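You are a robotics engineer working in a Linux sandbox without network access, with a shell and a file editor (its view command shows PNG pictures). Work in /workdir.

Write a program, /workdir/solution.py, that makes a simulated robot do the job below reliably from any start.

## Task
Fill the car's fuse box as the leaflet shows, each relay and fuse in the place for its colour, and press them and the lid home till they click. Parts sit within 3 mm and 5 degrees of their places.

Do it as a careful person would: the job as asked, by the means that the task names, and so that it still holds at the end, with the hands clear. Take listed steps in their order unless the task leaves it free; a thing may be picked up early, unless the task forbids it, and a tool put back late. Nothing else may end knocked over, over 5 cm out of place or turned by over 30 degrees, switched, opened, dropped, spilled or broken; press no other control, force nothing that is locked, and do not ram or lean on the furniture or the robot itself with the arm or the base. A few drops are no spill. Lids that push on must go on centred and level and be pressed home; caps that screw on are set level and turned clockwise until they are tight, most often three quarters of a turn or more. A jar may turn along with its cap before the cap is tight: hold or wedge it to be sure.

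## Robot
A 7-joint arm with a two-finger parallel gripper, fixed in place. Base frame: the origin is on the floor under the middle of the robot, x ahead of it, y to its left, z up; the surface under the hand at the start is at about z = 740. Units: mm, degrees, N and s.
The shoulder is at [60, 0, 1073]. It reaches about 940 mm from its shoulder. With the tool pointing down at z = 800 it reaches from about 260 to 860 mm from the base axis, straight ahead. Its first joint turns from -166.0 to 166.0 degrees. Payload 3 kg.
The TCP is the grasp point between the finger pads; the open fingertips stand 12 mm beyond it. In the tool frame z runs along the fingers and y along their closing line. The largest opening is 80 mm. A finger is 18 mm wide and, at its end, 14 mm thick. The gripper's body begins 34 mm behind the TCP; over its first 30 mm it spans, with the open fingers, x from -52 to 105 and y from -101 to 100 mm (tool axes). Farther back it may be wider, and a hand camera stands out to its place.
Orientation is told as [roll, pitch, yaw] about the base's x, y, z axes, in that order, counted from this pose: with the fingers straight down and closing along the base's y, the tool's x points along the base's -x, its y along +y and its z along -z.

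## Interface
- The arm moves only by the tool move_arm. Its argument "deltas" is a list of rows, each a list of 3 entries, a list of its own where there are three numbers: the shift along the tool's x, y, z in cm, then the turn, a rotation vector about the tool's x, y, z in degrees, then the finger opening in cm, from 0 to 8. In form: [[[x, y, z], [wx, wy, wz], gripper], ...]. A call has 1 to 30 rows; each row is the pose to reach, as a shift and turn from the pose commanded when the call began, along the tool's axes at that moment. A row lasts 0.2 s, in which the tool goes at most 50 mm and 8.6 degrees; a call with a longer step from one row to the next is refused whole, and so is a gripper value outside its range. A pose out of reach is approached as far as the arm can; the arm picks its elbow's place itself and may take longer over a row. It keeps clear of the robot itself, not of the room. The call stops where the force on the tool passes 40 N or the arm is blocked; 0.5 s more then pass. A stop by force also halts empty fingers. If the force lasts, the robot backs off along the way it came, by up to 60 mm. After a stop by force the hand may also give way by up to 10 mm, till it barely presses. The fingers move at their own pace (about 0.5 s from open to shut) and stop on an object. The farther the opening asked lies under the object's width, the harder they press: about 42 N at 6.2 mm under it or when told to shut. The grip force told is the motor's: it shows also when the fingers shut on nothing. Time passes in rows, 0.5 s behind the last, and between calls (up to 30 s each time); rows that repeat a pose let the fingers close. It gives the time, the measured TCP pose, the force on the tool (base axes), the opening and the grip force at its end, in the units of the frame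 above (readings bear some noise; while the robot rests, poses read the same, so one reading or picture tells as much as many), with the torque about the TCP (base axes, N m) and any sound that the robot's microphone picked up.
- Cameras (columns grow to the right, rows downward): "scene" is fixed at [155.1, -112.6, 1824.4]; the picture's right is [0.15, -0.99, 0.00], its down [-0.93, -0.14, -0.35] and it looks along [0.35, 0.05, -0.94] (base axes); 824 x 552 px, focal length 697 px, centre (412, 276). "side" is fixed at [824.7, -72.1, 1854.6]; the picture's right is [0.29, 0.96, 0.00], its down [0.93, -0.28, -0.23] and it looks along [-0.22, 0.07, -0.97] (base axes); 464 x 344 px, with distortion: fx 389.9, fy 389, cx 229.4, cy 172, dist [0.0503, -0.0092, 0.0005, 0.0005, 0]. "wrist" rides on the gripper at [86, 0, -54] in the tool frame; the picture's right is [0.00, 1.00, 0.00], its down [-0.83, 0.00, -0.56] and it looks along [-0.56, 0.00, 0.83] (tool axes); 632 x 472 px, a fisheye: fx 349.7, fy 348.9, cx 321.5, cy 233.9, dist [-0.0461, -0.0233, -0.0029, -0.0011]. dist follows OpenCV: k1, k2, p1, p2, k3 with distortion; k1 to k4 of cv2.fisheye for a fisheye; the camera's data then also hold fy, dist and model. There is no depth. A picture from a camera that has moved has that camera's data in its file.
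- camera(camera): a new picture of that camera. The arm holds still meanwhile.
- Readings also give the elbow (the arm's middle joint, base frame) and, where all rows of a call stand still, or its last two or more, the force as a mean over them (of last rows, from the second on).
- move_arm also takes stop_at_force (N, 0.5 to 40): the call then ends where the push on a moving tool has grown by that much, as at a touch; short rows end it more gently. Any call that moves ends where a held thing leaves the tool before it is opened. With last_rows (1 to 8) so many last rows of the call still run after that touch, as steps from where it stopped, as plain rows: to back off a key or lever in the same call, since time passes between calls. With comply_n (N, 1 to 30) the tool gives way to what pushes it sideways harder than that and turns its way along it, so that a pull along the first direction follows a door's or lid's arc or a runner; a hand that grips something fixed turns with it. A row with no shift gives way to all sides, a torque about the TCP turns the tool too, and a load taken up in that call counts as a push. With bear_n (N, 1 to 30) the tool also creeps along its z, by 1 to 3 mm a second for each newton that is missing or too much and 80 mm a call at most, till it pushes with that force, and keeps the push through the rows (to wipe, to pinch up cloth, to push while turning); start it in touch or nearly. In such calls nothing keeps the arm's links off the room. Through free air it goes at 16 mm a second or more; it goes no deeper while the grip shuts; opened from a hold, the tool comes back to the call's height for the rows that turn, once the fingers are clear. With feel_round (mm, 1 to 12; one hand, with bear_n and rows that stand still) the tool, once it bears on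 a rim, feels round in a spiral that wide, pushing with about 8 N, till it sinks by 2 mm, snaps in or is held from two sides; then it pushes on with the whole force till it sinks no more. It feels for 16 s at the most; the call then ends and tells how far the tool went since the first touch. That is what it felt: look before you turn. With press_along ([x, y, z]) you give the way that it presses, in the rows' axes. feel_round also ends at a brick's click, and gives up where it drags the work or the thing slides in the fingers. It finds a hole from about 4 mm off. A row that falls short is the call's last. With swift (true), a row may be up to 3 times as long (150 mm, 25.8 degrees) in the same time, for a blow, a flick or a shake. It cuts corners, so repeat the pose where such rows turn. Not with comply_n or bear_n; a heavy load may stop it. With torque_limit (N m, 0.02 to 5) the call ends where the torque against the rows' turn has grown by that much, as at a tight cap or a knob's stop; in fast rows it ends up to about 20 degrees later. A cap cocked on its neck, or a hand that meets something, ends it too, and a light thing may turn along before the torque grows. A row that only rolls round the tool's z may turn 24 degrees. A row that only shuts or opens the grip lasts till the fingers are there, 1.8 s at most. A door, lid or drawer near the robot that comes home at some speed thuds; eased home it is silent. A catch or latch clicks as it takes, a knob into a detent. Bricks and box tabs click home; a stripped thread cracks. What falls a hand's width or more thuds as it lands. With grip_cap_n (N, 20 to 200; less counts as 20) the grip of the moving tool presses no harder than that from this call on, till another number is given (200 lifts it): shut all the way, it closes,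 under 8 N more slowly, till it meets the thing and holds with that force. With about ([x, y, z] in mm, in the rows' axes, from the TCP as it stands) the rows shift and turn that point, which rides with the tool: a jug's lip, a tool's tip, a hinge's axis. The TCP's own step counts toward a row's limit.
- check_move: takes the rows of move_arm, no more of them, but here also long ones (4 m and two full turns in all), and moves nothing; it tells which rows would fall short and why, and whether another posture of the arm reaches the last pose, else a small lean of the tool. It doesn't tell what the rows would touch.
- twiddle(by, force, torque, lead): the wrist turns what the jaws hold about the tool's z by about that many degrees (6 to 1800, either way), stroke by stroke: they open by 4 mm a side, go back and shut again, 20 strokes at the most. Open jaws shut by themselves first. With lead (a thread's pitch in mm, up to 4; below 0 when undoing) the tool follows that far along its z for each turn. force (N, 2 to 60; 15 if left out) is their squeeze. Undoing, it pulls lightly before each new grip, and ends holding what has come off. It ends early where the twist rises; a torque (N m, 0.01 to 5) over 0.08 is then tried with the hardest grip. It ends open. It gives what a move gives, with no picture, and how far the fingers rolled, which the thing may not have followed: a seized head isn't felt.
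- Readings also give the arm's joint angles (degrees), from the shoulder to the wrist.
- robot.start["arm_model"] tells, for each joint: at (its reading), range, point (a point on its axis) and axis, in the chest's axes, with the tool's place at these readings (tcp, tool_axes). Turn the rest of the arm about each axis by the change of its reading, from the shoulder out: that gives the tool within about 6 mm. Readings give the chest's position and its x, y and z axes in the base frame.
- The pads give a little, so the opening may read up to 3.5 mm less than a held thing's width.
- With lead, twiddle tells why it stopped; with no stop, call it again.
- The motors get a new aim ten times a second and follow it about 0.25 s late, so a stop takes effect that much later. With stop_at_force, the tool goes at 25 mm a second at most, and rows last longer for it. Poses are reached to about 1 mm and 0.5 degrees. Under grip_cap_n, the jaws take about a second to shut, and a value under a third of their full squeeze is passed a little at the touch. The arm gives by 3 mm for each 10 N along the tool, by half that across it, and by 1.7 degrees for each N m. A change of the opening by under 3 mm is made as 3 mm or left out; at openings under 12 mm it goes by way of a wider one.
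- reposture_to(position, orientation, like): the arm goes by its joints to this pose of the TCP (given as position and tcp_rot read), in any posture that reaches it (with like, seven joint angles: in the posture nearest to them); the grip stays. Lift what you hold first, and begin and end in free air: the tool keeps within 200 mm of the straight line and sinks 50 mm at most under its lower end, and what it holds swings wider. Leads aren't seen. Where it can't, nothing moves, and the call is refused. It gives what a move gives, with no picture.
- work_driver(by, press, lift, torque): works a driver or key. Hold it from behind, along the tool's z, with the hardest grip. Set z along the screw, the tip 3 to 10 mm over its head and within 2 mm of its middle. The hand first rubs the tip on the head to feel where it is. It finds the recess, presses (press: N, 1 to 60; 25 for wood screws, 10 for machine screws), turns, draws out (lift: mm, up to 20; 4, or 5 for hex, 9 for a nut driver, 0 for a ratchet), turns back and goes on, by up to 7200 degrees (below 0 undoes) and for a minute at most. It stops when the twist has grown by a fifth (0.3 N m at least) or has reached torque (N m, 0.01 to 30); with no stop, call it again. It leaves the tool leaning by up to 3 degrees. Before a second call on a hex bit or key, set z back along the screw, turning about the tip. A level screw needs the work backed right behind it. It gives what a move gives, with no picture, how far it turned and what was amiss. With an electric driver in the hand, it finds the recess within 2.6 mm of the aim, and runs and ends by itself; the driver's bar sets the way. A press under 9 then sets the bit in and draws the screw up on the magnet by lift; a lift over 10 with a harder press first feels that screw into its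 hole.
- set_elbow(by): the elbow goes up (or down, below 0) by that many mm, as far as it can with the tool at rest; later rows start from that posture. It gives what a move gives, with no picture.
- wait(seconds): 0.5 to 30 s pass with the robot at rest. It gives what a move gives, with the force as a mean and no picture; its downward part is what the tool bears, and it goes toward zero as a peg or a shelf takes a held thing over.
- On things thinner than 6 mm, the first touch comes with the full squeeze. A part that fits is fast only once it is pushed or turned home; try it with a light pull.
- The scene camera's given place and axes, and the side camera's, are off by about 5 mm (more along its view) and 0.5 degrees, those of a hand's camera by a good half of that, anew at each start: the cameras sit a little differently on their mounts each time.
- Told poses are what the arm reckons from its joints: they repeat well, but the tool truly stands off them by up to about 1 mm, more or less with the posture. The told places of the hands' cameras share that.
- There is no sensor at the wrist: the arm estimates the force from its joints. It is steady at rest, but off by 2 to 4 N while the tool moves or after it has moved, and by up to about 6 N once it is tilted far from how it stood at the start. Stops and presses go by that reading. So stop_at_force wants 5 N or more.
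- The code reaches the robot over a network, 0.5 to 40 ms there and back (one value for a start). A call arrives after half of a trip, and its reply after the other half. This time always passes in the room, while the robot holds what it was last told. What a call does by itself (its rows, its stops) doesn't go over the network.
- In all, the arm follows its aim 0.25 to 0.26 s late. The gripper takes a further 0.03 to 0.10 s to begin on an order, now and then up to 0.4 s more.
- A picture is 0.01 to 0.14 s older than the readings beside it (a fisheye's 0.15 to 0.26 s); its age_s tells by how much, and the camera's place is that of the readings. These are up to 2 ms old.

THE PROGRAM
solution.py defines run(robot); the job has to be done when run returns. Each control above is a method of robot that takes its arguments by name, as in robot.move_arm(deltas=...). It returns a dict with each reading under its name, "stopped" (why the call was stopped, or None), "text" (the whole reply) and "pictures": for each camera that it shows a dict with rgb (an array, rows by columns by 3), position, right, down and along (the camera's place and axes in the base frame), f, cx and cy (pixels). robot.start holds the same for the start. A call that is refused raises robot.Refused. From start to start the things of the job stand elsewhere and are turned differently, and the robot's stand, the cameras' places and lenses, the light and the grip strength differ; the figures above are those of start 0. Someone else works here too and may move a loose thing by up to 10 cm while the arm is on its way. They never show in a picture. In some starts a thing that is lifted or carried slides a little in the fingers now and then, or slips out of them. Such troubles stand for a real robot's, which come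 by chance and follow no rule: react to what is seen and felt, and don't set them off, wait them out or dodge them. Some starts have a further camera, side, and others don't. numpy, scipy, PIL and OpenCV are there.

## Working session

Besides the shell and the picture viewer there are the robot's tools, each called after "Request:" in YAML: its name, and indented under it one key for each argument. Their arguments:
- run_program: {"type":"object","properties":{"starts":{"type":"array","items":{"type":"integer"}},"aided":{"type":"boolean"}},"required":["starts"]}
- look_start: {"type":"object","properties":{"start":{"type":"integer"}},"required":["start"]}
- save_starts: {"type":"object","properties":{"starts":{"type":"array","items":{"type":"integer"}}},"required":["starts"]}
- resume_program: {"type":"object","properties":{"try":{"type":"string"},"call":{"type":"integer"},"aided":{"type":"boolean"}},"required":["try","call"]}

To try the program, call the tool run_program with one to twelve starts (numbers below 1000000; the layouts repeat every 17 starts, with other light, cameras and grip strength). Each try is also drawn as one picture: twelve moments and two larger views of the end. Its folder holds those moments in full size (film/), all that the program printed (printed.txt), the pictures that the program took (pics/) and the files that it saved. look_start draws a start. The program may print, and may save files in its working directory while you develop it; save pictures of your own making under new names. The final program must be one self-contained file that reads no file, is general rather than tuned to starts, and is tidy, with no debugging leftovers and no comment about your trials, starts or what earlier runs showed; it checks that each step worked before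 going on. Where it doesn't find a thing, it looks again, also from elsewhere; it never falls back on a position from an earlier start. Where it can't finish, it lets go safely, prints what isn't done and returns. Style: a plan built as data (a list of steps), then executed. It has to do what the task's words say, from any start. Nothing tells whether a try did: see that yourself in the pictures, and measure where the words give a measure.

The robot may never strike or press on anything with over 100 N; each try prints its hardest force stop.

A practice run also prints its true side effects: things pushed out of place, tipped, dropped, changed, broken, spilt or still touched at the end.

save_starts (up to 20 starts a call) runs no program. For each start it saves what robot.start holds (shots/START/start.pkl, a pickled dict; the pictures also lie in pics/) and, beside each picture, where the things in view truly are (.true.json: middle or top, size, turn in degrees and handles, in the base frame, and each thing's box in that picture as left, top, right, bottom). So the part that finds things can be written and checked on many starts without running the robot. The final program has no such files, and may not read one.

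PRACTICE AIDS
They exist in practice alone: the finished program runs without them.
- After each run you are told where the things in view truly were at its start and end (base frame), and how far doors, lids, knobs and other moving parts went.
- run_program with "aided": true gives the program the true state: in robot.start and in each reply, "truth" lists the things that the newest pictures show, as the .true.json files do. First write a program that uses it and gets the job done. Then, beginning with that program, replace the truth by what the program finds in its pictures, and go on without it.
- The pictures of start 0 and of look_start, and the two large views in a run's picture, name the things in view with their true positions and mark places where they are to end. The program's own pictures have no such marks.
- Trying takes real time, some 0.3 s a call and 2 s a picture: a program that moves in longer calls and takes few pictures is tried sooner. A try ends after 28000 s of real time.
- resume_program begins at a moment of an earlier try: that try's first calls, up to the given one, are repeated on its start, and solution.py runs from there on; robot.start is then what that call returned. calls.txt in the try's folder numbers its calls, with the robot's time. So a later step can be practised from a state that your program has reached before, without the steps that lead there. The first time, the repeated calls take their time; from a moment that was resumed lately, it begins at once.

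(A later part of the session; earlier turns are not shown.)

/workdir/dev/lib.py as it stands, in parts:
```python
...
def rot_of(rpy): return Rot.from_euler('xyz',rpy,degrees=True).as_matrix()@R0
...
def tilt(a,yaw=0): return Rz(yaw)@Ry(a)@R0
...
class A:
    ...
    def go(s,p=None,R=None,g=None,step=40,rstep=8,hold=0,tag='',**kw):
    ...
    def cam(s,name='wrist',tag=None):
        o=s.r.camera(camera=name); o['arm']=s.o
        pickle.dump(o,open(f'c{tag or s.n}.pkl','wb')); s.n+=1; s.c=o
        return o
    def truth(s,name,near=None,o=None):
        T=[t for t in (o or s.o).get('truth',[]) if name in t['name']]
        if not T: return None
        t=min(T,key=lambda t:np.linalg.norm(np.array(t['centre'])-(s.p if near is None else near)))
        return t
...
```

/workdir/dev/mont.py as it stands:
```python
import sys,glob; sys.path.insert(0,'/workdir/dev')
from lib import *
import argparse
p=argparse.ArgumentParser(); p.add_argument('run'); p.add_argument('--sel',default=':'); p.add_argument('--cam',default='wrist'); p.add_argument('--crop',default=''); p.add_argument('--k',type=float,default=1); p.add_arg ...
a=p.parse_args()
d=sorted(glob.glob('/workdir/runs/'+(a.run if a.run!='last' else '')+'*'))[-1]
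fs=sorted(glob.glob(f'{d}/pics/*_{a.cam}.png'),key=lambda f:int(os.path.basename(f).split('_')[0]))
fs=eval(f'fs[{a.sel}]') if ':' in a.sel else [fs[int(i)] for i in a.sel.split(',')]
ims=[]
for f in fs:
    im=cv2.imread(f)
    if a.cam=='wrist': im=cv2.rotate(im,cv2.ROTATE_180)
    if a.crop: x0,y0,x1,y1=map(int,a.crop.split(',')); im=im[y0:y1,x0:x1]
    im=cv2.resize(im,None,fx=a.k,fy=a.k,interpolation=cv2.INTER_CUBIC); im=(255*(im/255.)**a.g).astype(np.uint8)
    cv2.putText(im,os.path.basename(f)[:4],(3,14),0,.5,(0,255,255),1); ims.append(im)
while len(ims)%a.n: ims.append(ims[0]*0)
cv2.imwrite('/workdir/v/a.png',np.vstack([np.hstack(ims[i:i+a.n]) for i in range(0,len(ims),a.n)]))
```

View /workdir/v/a.png

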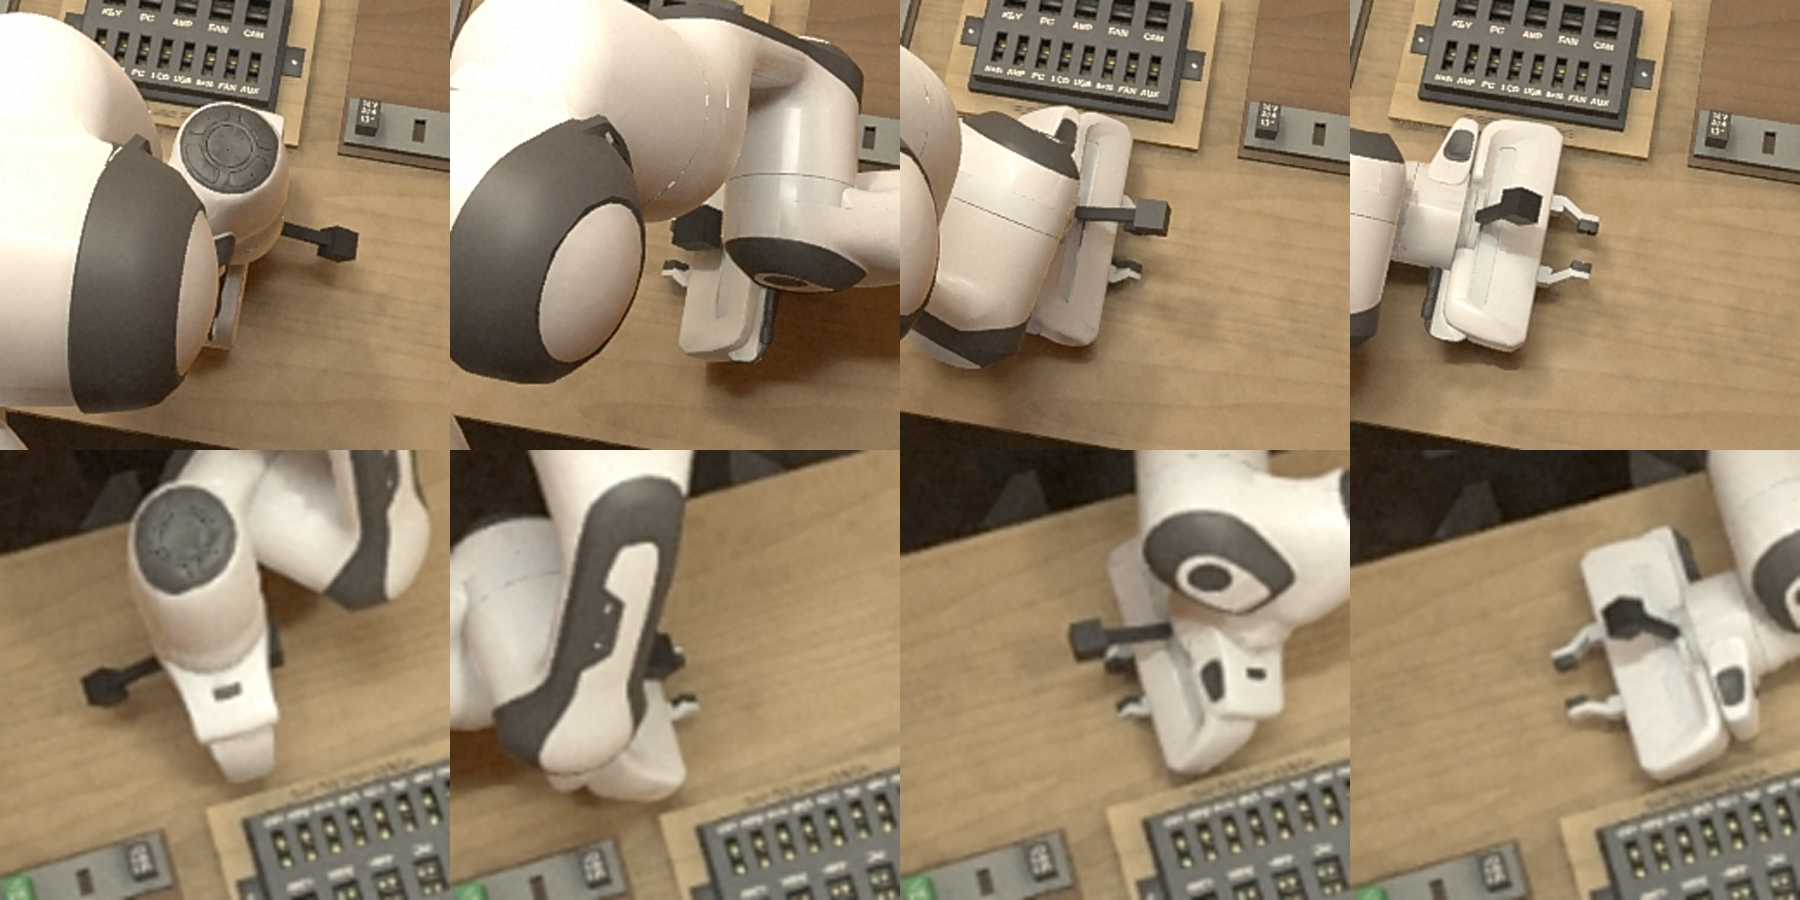

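```bash
cd /workdir; cat > solution.py <<'EOF'
import sys; sys.path.insert(0,'/workdir/dev')
from lib import *
def brief(a,tag,nm):
    o=a.o; t=a.truth(nm)
    print(tag,o['position'],o['tcp_rot'],'F',o['wrist_force'],'w',o['grip_width'],o.get('heard',''),'|',t and (t['centre'],t['yaw'],t['tilt'],t['foot_top_z']),'STOP' if o['stopped'] else '',o['joint angles'])
def run(robot):
    a=A(robot); a.verbose=False
    a.go([500,0,1000]); a.go([713,-335,900],tilt(0,53),g=4); a.cam(); a.go([713,-335,850]); a.cam()
    a.go([713,-335,816],step=10); a.cam(); a.go(g=0,hold=3,grip_cap_n=40); brief(a,'lid grip','lid')
    a.go([713,-335,900],step=15); a.cam(); brief(a,'lid up','lid')
    a.go([400,-120,900],tilt(0,90)); a.cam(); brief(a,'lid over','lid')
    a.go([400,-120,818]); a.go([400,-120,800],step=2,stop_at_force=5); brief(a,'lid down','lid')
    a.go(g=4,hold=2); a.go([400,-120,900]); a.cam(); brief(a,'lid free','lid')
    a.go([400,-45,830],g=0); a.go([400,-45,790],step=2,stop_at_force=5); brief(a,'lid top','lid'); a.go([400,-45,850])
    a.go([400,-120,850]); a.go([400,-120,800],step=2,stop_at_force=5); brief(a,'handle top','lid'); a.go([400,-120,880])
    # orange fuse: blades point along yaw
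    a.go([459,173,850],tilt(0,27),g=4.2); a.cam()
    d=np.array([np.cos(np.radians(27)),np.sin(np.radians(27)),0])
    p=np.array([459,173,753.5])-6*d
    a.go(p+[0,0,20]); a.go(p,step=4,hold=1); a.cam(); a.go(g=0,hold=3,grip_cap_n=25); brief(a,'grip','orange')
    a.go(p+[0,0,100]); a.cam(); brief(a,'up','orange')
    a.go([400,-45,860],tilt(0,-90)); a.go([400,-45,812]); a.go([400,-45,795],step=2,stop_at_force=5); brief(a,'lay','orange')
    a.go(g=4.2,hold=2); a.go([400,-45,880]); a.cam(); brief(a,'laid','orange')
    a.go([400,-45,880],tilt(0,0)); a.go([400,-45,880],tilt(0,90)); a.cam()
    a.go([400,-15,840],tilt(78,90)); a.cam(); brief(a,'tilted','orange'); a.cam('scene')
EOF
```

```text
(no output)
```

Request:
run_program:
  starts: [0]
  aided: true

```text
start 0: the program ran to its end; ended at 57 s after 43 calls; force stops 0; side effects: none; picture: runs/008_start0/film.png
truly, at the start (base frame, mm): fuse box middle [605.0, 20.0, 765.0], turned -90.0 degrees; blue fuse middle [695.0, 279.0, 748.0], turned -3.0 degrees; orange fuse middle [456.0, 261.0, 744.0], turned -33.0 degrees; yellow fuse middle [645.0, 220.0, 767.0], turned -90.0 degrees; green fuse middle [524.0, 241.0, 744.0], turned -141.0 degrees; yellow fuse middle [585.0, 300.0, 767.0], turned -90.0 degrees; red fuse middle [645.0, 340.0, 767.0], turned -90.0 degrees; green fuse middle [695.0, 383.0, 744.0], turned 170.0 degrees; orange fuse middle [459.0, 173.0, 744.0], turned 27.0 degrees; white relay middle [489.0, -332.0, 750.0], turned -16.0 degrees; black relay middle [555.0, -165.0, 768.0], turned -90.0 degrees; blue relay middle [733.0, -133.0, 756.0], turned 68.0 degrees; black relay middle [498.0, -380.0, 750.0], turned 162.0 degrees; green relay middle [555.0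, -265.0, 768.0], turned -90.0 degrees; clear lid middle [713.0, -335.0, 777.0], turned -127.0 degrees; fuse stand middle [615.0, 280.0, 751.0], turned -90.0 degrees
truly, at the end (base frame, mm): fuse box middle [605.0, 20.0, 765.0], turned -90.0 degrees; blue fuse middle [695.0, 279.0, 748.0], turned -3.0 degrees; orange fuse middle [456.0, 261.0, 744.0], turned -33.0 degrees; yellow fuse middle [645.0, 220.0, 767.0], turned -90.0 degrees; green fuse middle [524.0, 241.0, 744.0], turned -141.0 degrees; yellow fuse middle [585.0, 300.0, 767.0], turned -90.0 degrees; red fuse middle [645.0, 340.0, 767.0], turned -90.0 degrees; green fuse middle [695.0, 383.0, 744.0], turned 170.0 degrees; orange fuse middle [400.0, -50.0, 792.0], turned -90.0 degrees; white relay middle [489.0, -332.0, 750.0], turned -16.0 degrees; black relay middle [555.0, -165.0, 768.0], turned -90.0 degrees; blue relay middle [733.0, -133.0, 756.0], turned 68.0 degrees; black relay middle [498.0, -380.0, 750.0], turned 162.0 degrees; green relay middle [555.0, -265.0, 768.0], turned -90.0 degrees; clear lid middle [400.0, -122.0, 772.0], turned -90.0 degrees; relay stand middle [630.0, -265.0, 750.0], turned -90.0 degrees
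lid grip [713.1, -335.3, 816.5] [0.2, -0.2, 52.9] F [0.6, 1.6, 2.3] w 13.4  | ([711.0, -334.0, 777.0], -127.0, 5, [740.0, 815.0])  [-13.7, 53.3, -18.3, 77.7, 18.9, 52.1, -89.6]
lid up [713.3, -335.5, 899.7] [0.0, 0.0, 52.9] F [-0.6, 0.7, -0.2] w 13.4  | ([711.0, -335.0, 861.0], -127.0, 4, [823.0, 898.0])  [-11.9, 46.0, -21.0, 78.2, 17.5, 59.0, -88.9]
lid over [400.0, -120.1, 899.8] [0.2, 0.0, 89.9] F [1.3, 1.5, -1.5] w 13.4  | ([398.0, -121.0, 860.0], -90.0, 5, [823.0, 898.0])  [-0.6, -13.4, -20.9, 162.8, -9.7, 30.4, -102.5]
lid down [400.2, -120.9, 814.4] [0.1, 0.1, 89.9] F [-0.2, 1.6, -0.6] w 13.2  | ([400.0, -122.0, 775.0], -90.0, 1, [741.0, 809.0]) STOP [2.6, 5.9, -19.8, 162.3, 8.9, 12.4, -115.7]
lid free [399.2, -120.3, 900.0] [0.1, 0.1, 89.9] F [1.2, 0.8, 0.9] w 40.2  | ([400.0, -122.0, 772.0], -90.0, 0, [740.0, 805.0])  [1.0, -13.8, -22.8, 163.0, -10.9, 30.4, -101.7]
lid top [399.1, -44.1, 800.3] [0.1, 0.1, 89.9] F [-0.8, 0.9, 1.2] w 0.0  | ([400.0, -122.0, 772.0], -90.0, 0, [740.0, 805.0]) STOP [8.0, 7.3, -12.5, 165.0, 10.4, 8.1, -104.7]
handle top [400.8, -120.4, 817.0] [0.1, 0.1, 89.9] F [1.1, 1.1, 0.4] w 0.0  | ([400.0, -122.0, 772.0], -90.0, 0, [740.0, 805.0]) STOP [5.2, 5.4, -22.4, 162.3, 8.7, 12.9, -115.4]
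grip [453.7, 170.8, 753.6] [0.1, 0.0, 27.1] F [0.9, 1.0, 2.6] w 28.4  | ([459.0, 174.0, 745.0], 106.0, 90, [740.0, 749.0])  [22.6, 23.9, 0.6, 147.7, -1.2, 8.5, -2.8]
up [452.4, 170.2, 853.2] [0.1, 0.1, 27.1] F [-0.2, 1.3, 1.4] w 28.4  | ([458.0, 174.0, 844.0], 37.0, 90, [840.0, 849.0])  [21.6, 5.3, 1.8, 151.2, -0.2, 23.6, -3.5]
lay [399.5, -45.1, 801.5] [0.2, -0.1, -89.6] F [1.0, 0.7, 2.5] w 28.4  | ([400.0, -51.0, 793.0], 178.0, 90, [788.0, 797.0]) STOP [1.1, 6.8, -7.1, 165.3, 5.8, 7.9, 77.9]
laid [400.0, -44.5, 880.5] [0.3, -0.1, -90.1] F [-0.4, 1.2, 1.7] w 42.4  | ([400.0, -50.0, 792.0], -90.0, 90, [788.0, 797.0])  [1.9, -12.0, -10.7, 166.6, -5.4, 25.1, 86.4]
tilted [400.8, -13.8, 839.8] [-0.3, 78.0, 89.5] F [0.9, -1.4, 0.7] w 42.4  | ([400.0, -50.0, 792.0], -90.0, 90, [788.0, 797.0])  [35.9, 24.7, -7.8, 143.7, -58.5, 81.1, -11.9]
```

```bash
cd /workdir; python3 dev/mont.py last --sel 1: --k .72 --n 4; tail -3 $(ls -d runs/* | tail -1)/calls.txt
```

```text
41 56.9 s move_arm
42 56.9 s camera
43 57.0 s camera
```

View /workdir/v/a.png

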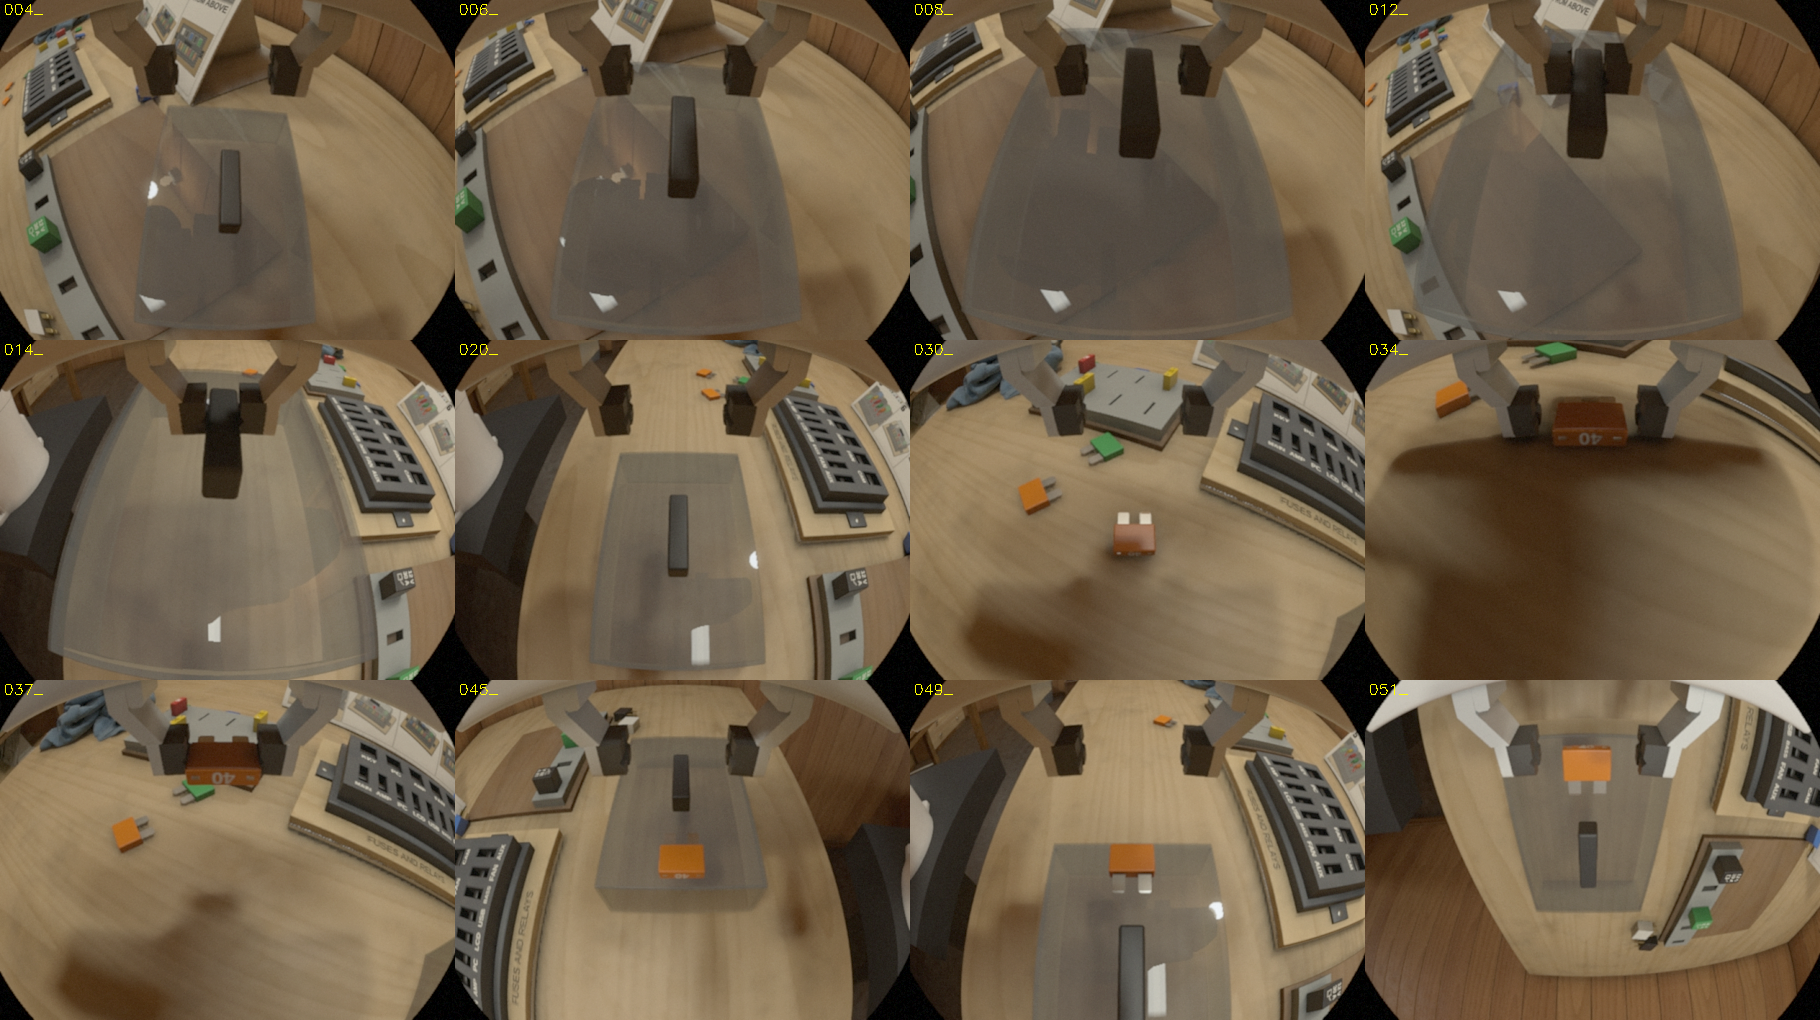

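```bash
cd /workdir; cat >> dev/lib.py <<'EOF'
def brief(a,tag,nm):
    o=a.o; t=a.truth(nm)
    print(tag,o['position'],o['tcp_rot'],'F',o['wrist_force'],'w',o['grip_width'],o.get('heard',''),'|',t and (t['centre'],t['yaw'],t['tilt'],t['foot_top_z']),('STOP '+o['stopped'][:40]) if o['stopped'] else '')
def sync(a,o):
    a.o=o; a.p=np.array(o['position']); a.R=rot_of(o['tcp_rot'])
EOF
cat > solution.py <<'EOF'
import sys; sys.path.insert(0,'/workdir/dev')
from lib import *
def run(robot):
    a=A(robot); a.verbose=False; a.g=4.2; a.p=np.array([400,-15,840.]); a.R=tilt(78,90); nm='orange'
    a.go([400,-34,815]); a.go([400,-34,800.3],step=3,hold=1); brief(a,'at',nm); a.cam()
    a.go(g=0,hold=3,grip_cap_n=40); brief(a,'grip',nm); a.cam()
    a.go([400,-34,900]); brief(a,'up',nm)
    a.go([560,40,900],tilt(-12,90)); a.cam(); brief(a,'up',nm)
    # slot 2 at y=72.5 ; part mid plane is 7.8 mm to +y of the TCP
    for k,(dx,dy,mode) in enumerate([(0,0,0),(1.5,0,0),(1.5,0,1),(-1.5,1,1),(1.5,-1.5,1),(1.5,0,2),(-1.5,1.5,2)]):
        x,y=580.3+dx,73.2-7.8+dy
        a.go([x,y,835],tilt(-12,90),hold=1); brief(a,f'--- {dx} {dy} {mode}',nm)
        if k==0: a.cam()
        a.go([x,y,815],step=4); brief(a,'pre',nm)
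        if mode==0: a.go([x,y,799],step=1.5,hold=1)
        if mode==1:
            a.go([x,y,799],step=1.5,hold=1,comply_n=3); 
        if mode==2:
            dn=a.R.T@[0,0,-1]
            o=robot.move_arm(deltas=[[[0,0,0],[0,0,0],0]]*10,bear_n=22,comply_n=3,press_along=list(dn)); sync(a,o)
        brief(a,'push',nm)
        if k==0: a.cam()
        sync(a,a.o); a.go(a.p+[0,0,22],step=3); brief(a,'pull',nm)
EOF
```

```text
(no output)
```

Request:
resume_program:
  try: "runs/008_start0"
  call: 43
  aided: true

```text
start 0: the program ran to its end; ended at 115 s after 38 calls; force stops 2, the hardest at 44 N; side effects: fb fuse is still touched; picture: runs/009_start0/film.png
truly, at the start (base frame, mm): fuse box middle [605.0, 20.0, 765.0], turned -90.0 degrees; blue fuse middle [695.0, 279.0, 748.0], turned -3.0 degrees; orange fuse middle [456.0, 261.0, 744.0], turned -33.0 degrees; yellow fuse middle [645.0, 220.0, 767.0], turned -90.0 degrees; green fuse middle [524.0, 241.0, 744.0], turned -141.0 degrees; yellow fuse middle [585.0, 300.0, 767.0], turned -90.0 degrees; red fuse middle [645.0, 340.0, 767.0], turned -90.0 degrees; green fuse middle [695.0, 383.0, 744.0], turned 170.0 degrees; orange fuse middle [459.0, 173.0, 744.0], turned 27.0 degrees; white relay middle [489.0, -332.0, 750.0], turned -16.0 degrees; black relay middle [555.0, -165.0, 768.0], turned -90.0 degrees; blue relay middle [733.0, -133.0, 756.0], turned 68.0 degrees; black relay middle [498.0, -380.0, 750.0], turned 162.0 degrees; green relay middle [555.0, -265.0, 768.0], turned -90.0 degrees; clear lid middle [713.0, -335.0, 777.0], turned -127.0 degrees; fuse stand middle [615.0, 280.0, 751.0], turned -90.0 degrees
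truly, at the end (base frame, mm): fuse box middle [605.0, 20.0, 765.0], turned -90.0 degrees; blue fuse middle [695.0, 279.0, 748.0], turned -3.0 degrees; orange fuse middle [456.0, 261.0, 744.0], turned -33.0 degrees; yellow fuse middle [645.0, 220.0, 767.0], turned -90.0 degrees; green fuse middle [524.0, 241.0, 744.0], turned -141.0 degrees; yellow fuse middle [585.0, 300.0, 767.0], turned -90.0 degrees; red fuse middle [645.0, 340.0, 767.0], turned -90.0 degrees; green fuse middle [695.0, 383.0, 744.0], turned 170.0 degrees; orange fuse middle [577.0, 83.0, 810.0], turned -88.0 degrees; white relay middle [489.0, -332.0, 750.0], turned -16.0 degrees; black relay middle [555.0, -165.0, 768.0], turned -90.0 degrees; blue relay middle [733.0, -133.0, 756.0], turned 68.0 degrees; black relay middle [498.0, -380.0, 750.0], turned 162.0 degrees; green relay middle [555.0, -265.0, 768.0], turned -90.0 degrees; clear lid middle [400.0, -122.0, 772.0], turned -90.0 degrees; fuse stand middle [615.0, 280.0, 751.0], turned -90.0 degrees
.8, 809.7] [-0.1, -12.7, 89.9] F [2.5, -1.0, 8.7] w 28.2  | ([582.0, 76.0, 794.0], -90.0, 3, [777.0, 812.0]) 
pull [579.0, 65.6, 827.6] [0.3, -12.6, 89.9] F [-0.2, 0.7, 0.5] w 28.2  | ([579.0, 77.0, 812.0], -90.0, 3, [795.0, 830.0]) 
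--- -1.5 1 1 [576.6, 67.3, 830.8] [0.2, -11.8, 90.4] F [-0.7, 0.9, 0.7] w 28.2  | ([577.0, 78.0, 815.0], -90.0, 3, [798.0, 832.0]) 
pre [577.9, 67.1, 822.4] [0.1, -12.4, 90.6] F [-8.9, -0.1, 29.0] w 28.2  | ([578.0, 78.0, 807.0], -89.0, 3, [790.0, 824.0]) 
 t 91.2 [579.6, 64.3, 821.6] [-0.4, -12.6, 90.6] F [-0.1, 1.3, 2.1] T [-0.13, -0.21, -0.02] w 28.4 42.1 ['stopped in row 6: the force on the tool passed its limit at 44 N (the readi']
push [579.6, 64.3, 821.6] [-0.4, -12.6, 90.6] F [-0.1, 1.3, 2.1] w 28.4  | ([580.0, 76.0, 808.0], -89.0, 10, [790.0, 826.0]) STOP stopped in row 6: the force on the tool 
pull [579.0, 64.5, 842.0] [-0.5, -12.5, 90.5] F [-0.1, 1.2, -0.1] w 28.4  | ([579.0, 77.0, 828.0], -89.0, 10, [810.0, 846.0]) 
--- 1.5 -1.5 1 [581.1, 64.2, 834.1] [-0.1, -12.0, 90.0] F [-0.5, 1.7, 0.6] w 28.4  | ([581.0, 77.0, 820.0], -90.0, 9, [802.0, 838.0]) 
pre [582.3, 64.0, 821.0] [-0.5, -12.4, 90.2] F [-3.5, 2.1, 16.8] w 28.4  | ([582.0, 76.0, 807.0], -89.0, 10, [789.0, 825.0]) 
push [583.3, 52.2, 807.8] [-0.1, -12.9, 89.5] F [1.8, -3.4, 16.3] w 28.6  | ([583.0, 69.0, 802.0], -88.0, 46, [787.0, 817.0]) 
pull [580.2, 54.5, 821.6] [0.4, -12.3, 89.6] F [-0.2, 0.9, -0.3] w 28.6  | ([580.0, 71.0, 815.0], -88.0, 45, [800.0, 831.0]) 
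--- 1.5 0 2 [579.4, 67.8, 827.1] [0.3, -11.6, 90.4] F [-0.5, 2.3, 0.7] w 28.6  | ([579.0, 84.0, 821.0], -87.0, 44, [805.0, 836.0]) 
pre [579.2, 67.4, 806.9] [0.3, -11.6, 90.5] F [0.6, 2.9, 0.7] w 28.6  | ([579.0, 84.0, 801.0], -87.0, 44, [785.0, 816.0]) 
push [579.4, 67.3, 803.6] [0.1, -11.3, 90.5] F [-1.2, 1.7, 21.0] w 28.6  | ([579.0, 84.0, 797.0], -87.0, 44, [782.0, 813.0]) 
pull [577.3, 67.4, 816.3] [0.9, -11.3, 90.1] F [0.5, 1.9, -0.2] w 28.6  | ([577.0, 84.0, 810.0], -88.0, 45, [795.0, 826.0]) 
--- -1.5 1.5 2 [577.3, 67.5, 825.7] [1.0, -11.8, 89.6] F [0.6, 1.4, 0.6] w 28.6  | ([577.0, 84.0, 820.0], -89.0, 45, [804.0, 835.0]) 
pre [578.0, 67.0, 807.1] [0.9, -12.0, 89.5] F [1.2, 0.4, 3.4] w 28.6  | ([578.0, 83.0, 801.0], -89.0, 45, [786.0, 816.0]) 
push [578.5, 66.4, 803.6] [0.1, -11.8, 89.7] F [-3.0, 0.9, 24.0] w 28.6  | ([578.0, 83.0, 797.0], -88.0, 45, [782.0, 813.0]) 
pull [576.9, 66.9, 816.3] [0.7, -12.0, 89.9] F [0.4, 0.4, 0.7] w 28.6  | ([577.0, 83.0, 810.0], -88.0, 45, [795.0, 825.0])
```

```bash
cd /workdir; head -14 $(ls -d runs/* | tail -1)/printed.txt; python3 dev/mont.py last --sel=-5: --crop 170,40,460,300 --k 1.2 --n 5
```

```text
at [401.0, -33.7, 800.7] [0.0, 77.9, 89.8] F [0.9, -1.6, 1.0] w 42.4  | ([400.0, -50.0, 792.0], -90.0, 90, [788.0, 797.0]) 
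grip [401.0, -33.6, 800.6] [0.0, 77.9, 89.8] F [0.8, -1.9, 1.3] w 28.2  | ([401.0, -50.0, 793.0], 175.0, 90, [788.0, 797.0]) 
up [400.1, -34.0, 899.9] [0.2, 77.9, 90.0] F [1.0, -0.5, -1.0] w 28.2  | ([400.0, -51.0, 892.0], 174.0, 90, [887.0, 896.0]) 
up [561.1, 38.8, 899.5] [0.3, -12.3, 89.7] F [0.6, 0.8, 1.6] w 28.2  | ([561.0, 50.0, 881.0], -90.0, 2, [864.0, 899.0]) 
--- 0 0 0 [581.4, 64.8, 834.9] [0.3, -12.2, 89.6] F [-0.1, 0.5, 1.7] w 28.2  | ([582.0, 76.0, 816.0], -90.0, 2, [799.0, 834.0]) 
pre [581.2, 64.7, 814.9] [0.3, -12.2, 89.6] F [0.0, 1.0, 1.5] w 28.2  | ([581.0, 75.0, 797.0], -90.0, 2, [779.0, 814.0]) 
push [581.9, 63.4, 811.5] [-0.1, -12.8, 89.7] F [-8.5, -0.9, 29.7] w 28.2  | ([582.0, 75.0, 794.0], -90.0, 5, [776.0, 811.0]) 
pull [581.0, 64.0, 820.6] [0.3, -12.0, 89.6] F [0.1, -1.6, 0.3] w 28.2  | ([581.0, 75.0, 803.0], -90.0, 5, [785.0, 820.0]) 
--- 1.5 0 0 [580.8, 65.4, 821.9] [0.3, -11.0, 89.9] F [0.0, -3.4, 0.3] w 28.2  | ([581.0, 76.0, 804.0], -90.0, 2, [787.0, 821.0]) 
pre [582.0, 65.7, 812.1] [0.0, -11.6, 90.1] F [-5.5, -2.9, 22.9] w 28.2  | ([582.0, 76.0, 794.0], -90.0, 1, [777.0, 811.0]) 
 t 77.4 [582.1, 65.1, 810.0] [-0.1, -11.9, 90.3] F [-4.9, -2.0, 7.5] T [0.13, -0.2, 0.12] w 28.2 41.8 ['stopped in row 8: the force on the tool passed its limit at 41 N (the readi']
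push [582.1, 65.1, 810.0] [-0.1, -11.9, 90.3] F [-4.9, -2.0, 7.5] w 28.2  | ([582.0, 76.0, 794.0], -90.0, 3, [777.0, 812.0]) STOP stopped in row 8: the force on the tool 
pull [582.9, 65.9, 831.1] [-0.2, -11.9, 90.3] F [0.4, 0.3, 0.3] w 28.2  | ([583.0, 77.0, 816.0], -90.0, 3, [798.0, 833.0]) 
--- 1.5 0 1 [583.0, 65.7, 834.3] [-0.2, -11.9, 90.3] F [0.2, -0.1, 1.0] w 28.2  | ([583.0, 77.0, 819.0], -90.0, 3, [801.0, 836.0]) 
```

View /workdir/v/a.png

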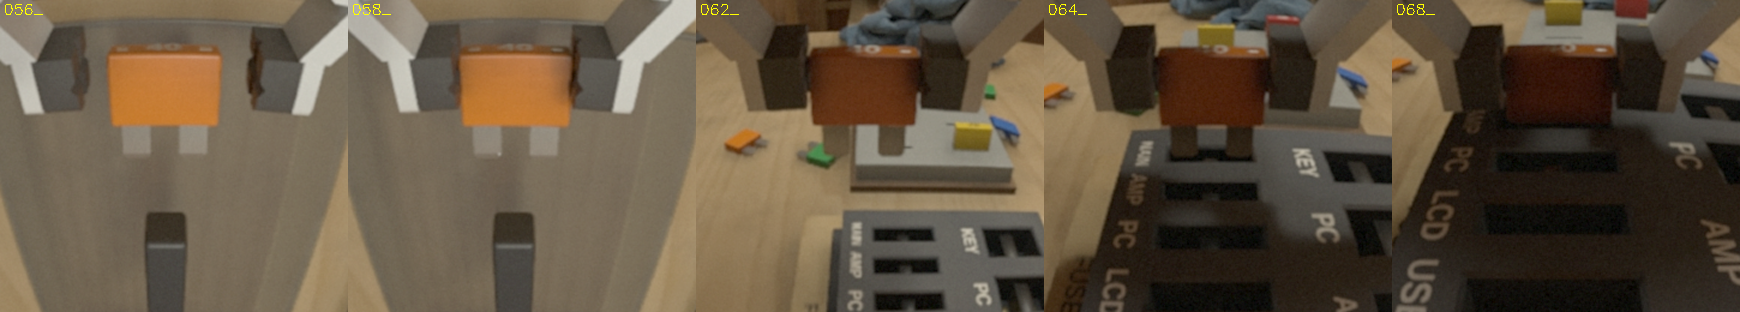

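```bash
cd /workdir; cat >> dev/lib.py <<'EOF'
def rows(a,pts,**kw):
    r=[[list(a.R.T@(np.array(p)-a.p)/10),[0,0,0],a.g] for p in pts]
    o=a.r.move_arm(deltas=r,**kw); a.o=o; a.p=np.array(pts[-1],float)
    if o['stopped']: sync(a,o)
    return o
def servo(a,p,tol=.3):
    p=np.array(p,float); a.go(p,step=5)
    for i in range(4):
        e=p-np.array(a.o['position'])
        if np.abs(e[:2]).max()<tol: break
        a.go(a.p+e*.8)
EOF
cat > solution.py <<'EOF'
import sys; sys.path.insert(0,'/workdir/dev')
from lib import *
def attempt(a,p0,d,nm,log=True):
    p=p0+[d[0],d[1],0]
    a.go(p0+[0,0,22],step=4); servo(a,p+[0,0,21]); e=np.array(a.o['position'])-p0
    c=a.p.copy(); c[2]=p0[2]
    a.go(c+[0,0,7],step=3); f=a.o['wrist_force']; z=a.o['position'][2]-p0[2]
    ff=np.array([-.27,0,-1.])
    a.go(c+[0,0,5]+9*ff,step=1.5,hold=1)
    s=f'{d} meas {e[:2]} pre z{z:.1f} F{f} | push z{a.o["position"][2]-p0[2]:.1f} F{a.o["wrist_force"]} {a.o.get("heard","")}'
    if a.o['position'][2]-p0[2]>1.8:
        b=a.p.copy()
        for r in (1.5,3):
            t=np.arange(1,21)*2*np.pi/10
            rows(a,[b+[r*np.cos(k),r*np.sin(k),0] for k in t]+[b,b])
            s+=f' | wig{r} z{a.o["position"][2]-p0[2]:.1f} F{a.o["wrist_force"]} {a.o.get("heard","")} {"STOP" if a.o["stopped"] else ""}'
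            if a.o['position'][2]-p0[2]<1.8: break
    t=a.truth(nm); print(s,t['centre'],t['tilt'],a.truth('fuse box')['centre'])
    return a.o['position'][2]-p0[2]<1.8
def reset(a,p0,nm):
    sync(a,a.o); a.go(a.p-[0,0,4],hold=1); sync(a,a.o); a.go(g=3.4,hold=1); servo(a,p0); a.go(g=0,hold=2,grip_cap_n=200); sync(a,a.o)
def run(robot):
    a=A(robot); a.verbose=False; a.g=2.0; a.p=np.array([582,51.5,828.]); a.R=tilt(0,90); nm='yellow fuse'
    p0=np.array([580.5,52.6,807.3])
    for d in ((0,0),(1,0),(2,0),(-1,0),(-2,0),(0,1),(0,2),(0,-1),(0,-2),(1.5,1.5),(-1.5,-1.5),(1.5,-1.5),(-1.5,1.5),(0,3),(0,-3)):
        ok=attempt(a,p0,d,nm)
        if not ok: ok=attempt(a,p0,(0,0),nm)
        if not ok: break
        reset(a,p0,nm)
EOF
```

```text
(no output)
```

Request:
resume_program:
  try: "runs/004_start0"
  call: 59
  aided: true

```text
start 0: the program ran to its end; ended at 466 s after 239 calls; force stops 4, the hardest at 40 N; side effects: fb fuse is still touched; picture: runs/010_start0/film.png
truly, at the start (base frame, mm): fuse box middle [605.0, 20.0, 765.0], turned -90.0 degrees; blue fuse middle [695.0, 279.0, 748.0], turned -3.0 degrees; orange fuse middle [456.0, 261.0, 744.0], turned -33.0 degrees; yellow fuse middle [645.0, 220.0, 767.0], turned -90.0 degrees; green fuse middle [524.0, 241.0, 744.0], turned -141.0 degrees; yellow fuse middle [585.0, 300.0, 767.0], turned -90.0 degrees; red fuse middle [645.0, 340.0, 767.0], turned -90.0 degrees; green fuse middle [695.0, 383.0, 744.0], turned 170.0 degrees; orange fuse middle [459.0, 173.0, 744.0], turned 27.0 degrees; white relay middle [489.0, -332.0, 750.0], turned -16.0 degrees; black relay middle [555.0, -165.0, 768.0], turned -90.0 degrees; blue relay middle [733.0, -133.0, 756.0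], turned 68.0 degrees; black relay middle [498.0, -380.0, 750.0], turned 162.0 degrees; green relay middle [555.0, -265.0, 768.0], turned -90.0 degrees; clear lid middle [713.0, -335.0, 777.0], turned -127.0 degrees; fuse stand middle [615.0, 280.0, 751.0], turned -90.0 degrees
truly, at the end (base frame, mm): fuse box middle [605.0, 20.0, 765.0], turned -90.0 degrees; blue fuse middle [695.0, 279.0, 748.0], turned -2.0 degrees; orange fuse middle [456.0, 261.0, 744.0], turned -33.0 degrees; yellow fuse middle [581.0, 51.0, 789.0], turned -90.0 degrees; green fuse middle [524.0, 241.0, 744.0], turned -141.0 degrees; yellow fuse middle [585.0, 300.0, 767.0], turned -90.0 degrees; red fuse middle [645.0, 340.0, 767.0], turned -90.0 degrees; green fuse middle [695.0, 383.0, 744.0], turned 170.0 degrees; orange fuse middle [459.0, 173.0, 744.0], turned 27.0 degrees; white relay middle [489.0, -332.0, 750.0], turned -16.0 degrees; black relay middle [555.0, -165.0, 768.0], turned -90.0 degrees; blue relay middle [733.0, -133.0, 756.0], turned 68.0 degrees; black relay middle [498.0, -380.0, 750.0], turned 162.0 degrees; green relay middle [555.0, -265.0, 768.0], turned -90.0 degrees; clear lid middle [713.0, -335.0, 777.0], turned -127.0 degrees; fuse stand middle [615.0, 280.0, 751.0], turned -90.0 degrees
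 765.0]
(0, 0) meas [0.3 0.3] pre z9.2 F[0.4, 0.2, 6.1] | push z-0.2 F[0.3, -0.9, 11.8] snap [581.0, 51.0, 790.0] 1 [605.0, 20.0, 765.0]
 t 265.6 [580.1, 52.5, 802.4] [-0.5, 0.3, 89.9] F [-0.2, 0.3, 1.2] T [0.0, -0.22, -0.14] w 34.2 0.0 ['stopped in row 1: the force on the tool passed its limit at 40 N (the readi']
(0, -1) meas [-0.3 -0.9] pre z9.3 F[0.0, 1.4, 4.7] | push z4.3 F[0.8, 2.5, 18.2]  | wig1.5 z0.1 F[0.8, 1.9, 10.5] snap  [581.0, 51.0, 789.0] 2 [605.0, 20.0, 765.0]
 t 284.2 [578.5, 52.5, 802.4] [-0.7, 0.4, 89.9] F [-0.8, 0.8, 1.1] T [-0.03, -0.23, 0.01] w 34.2 0.1 ['stopped in row 1: the force on the tool passed its limit at 40 N (the readi']
(0, -2) meas [-0.2 -2.1] pre z6.9 F[-0.3, -0.4, 0.3] | push z3.8 F[-1.3, 0.3, 18.4]  | wig1.5 z3.8 F[-1.6, 1.0, 18.6]   | wig3 z-0.8 F[3.1, 2.1, 7.0] snap  [580.0, 51.0, 790.0] 2 [605.0, 20.0, 765.0]
(1.5, 1.5) meas [1.6 1.8] pre z6.6 F[-3.0, 1.3, 2.3] | push z4.8 F[-3.0, 1.5, 21.8]  | wig1.5 z4.8 F[-3.1, 1.6, 22.4]   | wig3 z4.5 F[-2.7, -1.3, 21.7]   [582.0, 53.0, 794.0] 2 [605.0, 20.0, 765.0]
(0, 0) meas [0.1 0. ] pre z8.7 F[-0.4, 0.1, 5.4] | push z3.7 F[0.0, -1.4, 17.3]  | wig1.5 z-0.6 F[2.4, -1.5, 9.7] snap  [580.0, 52.0, 789.0] 1 [605.0, 20.0, 765.0]
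(-1.5, -1.5) meas [-1.5 -1.7] pre z7.0 F[0.3, 0.9, 1.3] | push z4.1 F[2.3, 1.1, 17.7]  | wig1.5 z1.5 F[4.3, 1.7, 10.5]   [580.0, 51.0, 791.0] 2 [605.0, 20.0, 765.0]
(1.5, -1.5) meas [ 1.3 -1.6] pre z8.9 F[-2.8, 2.7, 8.4] | push z4.7 F[-3.7, 1.2, 21.8]  | wig1.5 z4.0 F[-2.9, 3.7, 20.7]   | wig3 z-0.6 F[-1.4, 2.7, 12.0] snap  [581.0, 51.0, 789.0] 2 [605.0, 20.0, 765.0]
(-1.5, 1.5) meas [-1.3  1.4] pre z8.6 F[0.6, -0.3, 4.2] | push z4.0 F[0.6, -1.3, 18.1]  | wig1.5 z3.6 F[3.1, -0.6, 16.2]   | wig3 z-0.3 F[4.9, 0.0, 5.8] snap  [580.0, 52.0, 790.0] 1 [605.0, 20.0, 765.0]
(0, 3) meas [0.1 3.2] pre z7.0 F[-0.8, 0.9, 0.8] | push z4.6 F[-2.3, 0.3, 20.6]  | wig1.5 z4.6 F[-2.2, 0.0, 20.1]   | wig3 z4.3 F[0.2, -2.0, 20.7]   [582.0, 54.0, 794.0] 1 [605.0, 20.0, 765.0]
(0, 0) meas [ 0.6 -0.3] pre z8.6 F[-1.2, 1.3, 6.4] | push z0.3 F[0.4, 2.6, 11.1] snap [581.0, 52.0, 790.0] 1 [605.0, 20.0, 765.0]
(0, -3) meas [-0.2 -2.9] pre z6.8 F[-0.7, 0.8, 2.0] | push z5.1 F[-2.1, -1.1, 21.8]  | wig1.5 z5.0 F[-2.5, 0.2, 21.8]   | wig3 z0.1 F[2.2, 3.7, 7.9] snap  [581.0, 51.0, 789.0] 2 [605.0, 20.0, 765.0]
 t 464.0 [579.4, 51.1, 802.6] [-0.8, 0.4, 90.0] F [-0.6, 1.1, 0.9] T [-0.02, -0.24, 0.07] w 34.2 0.1 ['stopped in row 1: the force on the tool passed its limit at 40 N (the readi']
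```

```bash
cd /workdir; head -12 runs/010*/printed.txt
```

```text
(0, 0) meas [-1.1  0.3] pre z9.2 F[-1.1, 1.1, 4.7] | push z1.4 F[0.6, 2.1, 10.3] snap [581.0, 52.0, 790.0] 2 [605.0, 20.0, 765.0]
(1, 0) meas [0.3 0.3] pre z9.1 F[-1.1, 0.4, 5.8] | push z4.6 F[-2.8, 0.2, 21.9]  | wig1.5 z4.0 F[-2.4, 0.6, 19.8]   | wig3 z0.1 F[-0.9, 0.6, 10.4] snap  [581.0, 52.0, 789.0] 1 [605.0, 20.0, 765.0]
(2, 0) meas [2.4 0. ] pre z8.8 F[-3.9, -1.3, 6.3] | push z4.5 F[-4.9, -0.5, 20.3]  | wig1.5 z4.1 F[-5.2, -0.1, 20.7]   | wig3 z-0.2 F[-0.9, 0.8, 11.3] snap  [581.0, 52.0, 789.0] 1 [605.0, 20.0, 765.0]
 t 155.6 [580.2, 52.1, 802.1] [-0.2, 0.1, 89.9] F [-0.2, 0.9, 2.3] T [-0.03, -0.07, -0.08] w 34.2 0.4 ['stopped in row 1: the force on the tool passed its limit at 40 N (the readi']
(-1, 0) meas [-1.1  0. ] pre z9.1 F[0.0, 0.8, 5.7] | push z0.4 F[2.9, 1.4, 10.2] snap [581.0, 52.0, 789.0] 2 [605.0, 20.0, 765.0]
(-2, 0) meas [-2.4  0.4] pre z8.8 F[0.4, -0.7, 4.9] | push z4.0 F[2.9, -1.8, 18.7]  | wig1.5 z3.9 F[2.5, -0.2, 19.0]   | wig3 z3.2 F[5.6, -1.2, 16.3]   [580.0, 52.0, 794.0] 1 [605.0, 20.0, 765.0]
(0, 0) meas [0.3 0. ] pre z8.9 F[0.5, 1.1, 5.7] | push z3.0 F[0.4, 1.9, 16.9]  | wig1.5 z-0.8 F[2.7, 1.5, 7.9] snap  [580.0, 51.0, 790.0] 1 [605.0, 20.0, 765.0]
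(0, 1) meas [0.2 1.2] pre z7.7 F[-0.3, 0.7, 0.7] | push z4.9 F[-0.1, 0.6, 18.9]  | wig1.5 z4.8 F[-0.5, 0.8, 19.5]   | wig3 z-0.3 F[3.8, -2.2, 7.7] snap  [580.0, 52.0, 789.0] 1 [605.0, 20.0, 765.0]
(0, 2) meas [-0.1  2. ] pre z7.2 F[0.5, 0.8, 1.6] | push z5.1 F[-1.3, -0.1, 21.7]  | wig1.5 z5.1 F[-1.2, 0.2, 21.3]   | wig3 z4.3 F[-0.2, 0.2, 19.9]   [581.0, 54.0, 794.0] 4 [605.0, 20.0, 765.0]
(0, 0) meas [0.3 0.3] pre z9.2 F[0.4, 0.2, 6.1] | push z-0.2 F[0.3, -0.9, 11.8] snap [581.0, 51.0, 790.0] 1 [605.0, 20.0, 765.0]
 t 265.6 [580.1, 52.5, 802.4] [-0.5, 0.3, 89.9] F [-0.2, 0.3, 1.2] T [0.0, -0.22, -0.14] w 34.2 0.0 ['stopped in row 1: the force on the tool passed its limit at 40 N (the readi']
(0, -1) meas [-0.3 -0.9] pre z9.3 F[0.0, 1.4, 4.7] | push z4.3 F[0.8, 2.5, 18.2]  | wig1.5 z0.1 F[0.8, 1.9, 10.5] snap  [581.0, 51.0, 789.0] 2 [605.0, 20.0, 765.0]
```

```bash
cd /workdir; cat > solution.py <<'EOF'
import sys; sys.path.insert(0,'/workdir/dev')
from lib import *
def run(robot):
    a=A(robot); a.verbose=False; nm='green relay'
    a.go([555,-265,900],tilt(0,90),g=4); a.go([555,-265,800]); servo(a,[555,-264.5,787]); a.go(g=0,hold=3); a.go([555,-265,860]); brief(a,'up',nm)
    a.go([636,-48,860]); servo(a,[636.3,-47.7,832]); brief(a,'over',nm); c=a.p.copy()
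    for k,z in enumerate(np.arange(824,801,-1.5)):
        a.go([c[0]-.27*max(0,816-z),c[1],z],step=4,hold=1); brief(a,f'z{z}',nm)
    sync(a,a.o); a.go(hold=1); a.go(a.p+[0,0,0]); brief(a,'sync',nm)
    a.go([c[0],c[1],a.o['position'][2]],hold=1); brief(a,'unload',nm)
    a.go(g=3.4,hold=1); a.go(a.p+[0,0,70]); brief(a,'free',nm)
    nm='lid'
    a.go([713,-335,900],tilt(0,53),g=4); a.go([711,-334,818],step=15); a.go(g=0,hold=3); a.go([711,-334,900],step=15)
    a.go([400,-120,900],tilt(0,90)); a.go([400,-120,818]); a.go([400,-120,800],step=2,stop_at_force=5); a.go(g=4,hold=2); t=a.truth('lid'); brief(a,'down',nm)
    a.go([t['centre'][0],t['centre'][1]+.5,802],step=3); a.go(g=0,hold=3); brief(a,'grip',nm); a.go(a.p+[0,0,120]); a.cam()
    a.go([605,20,900]); a.cam(); servo(a,[605,20.5,862]); a.cam(); brief(a,'over',nm); c=a.p.copy()
    a.go([c[0],c[1],820],step=2,stop_at_force=5); brief(a,'touch',nm); a.cam(); z0=a.p[2]
    for k in range(1,9):
        a.go([c[0]-.27*2*k,c[1],z0-2*k],step=1,hold=1); brief(a,f'z{k}',nm)
    a.cam()
    z=a.o['position'][2]
    for k in range(0,5):
        a.go([c[0],c[1],z+2*k],step=2,hold=1); brief(a,f'up{k}',nm)
EOF
```

```text
(no output)
```

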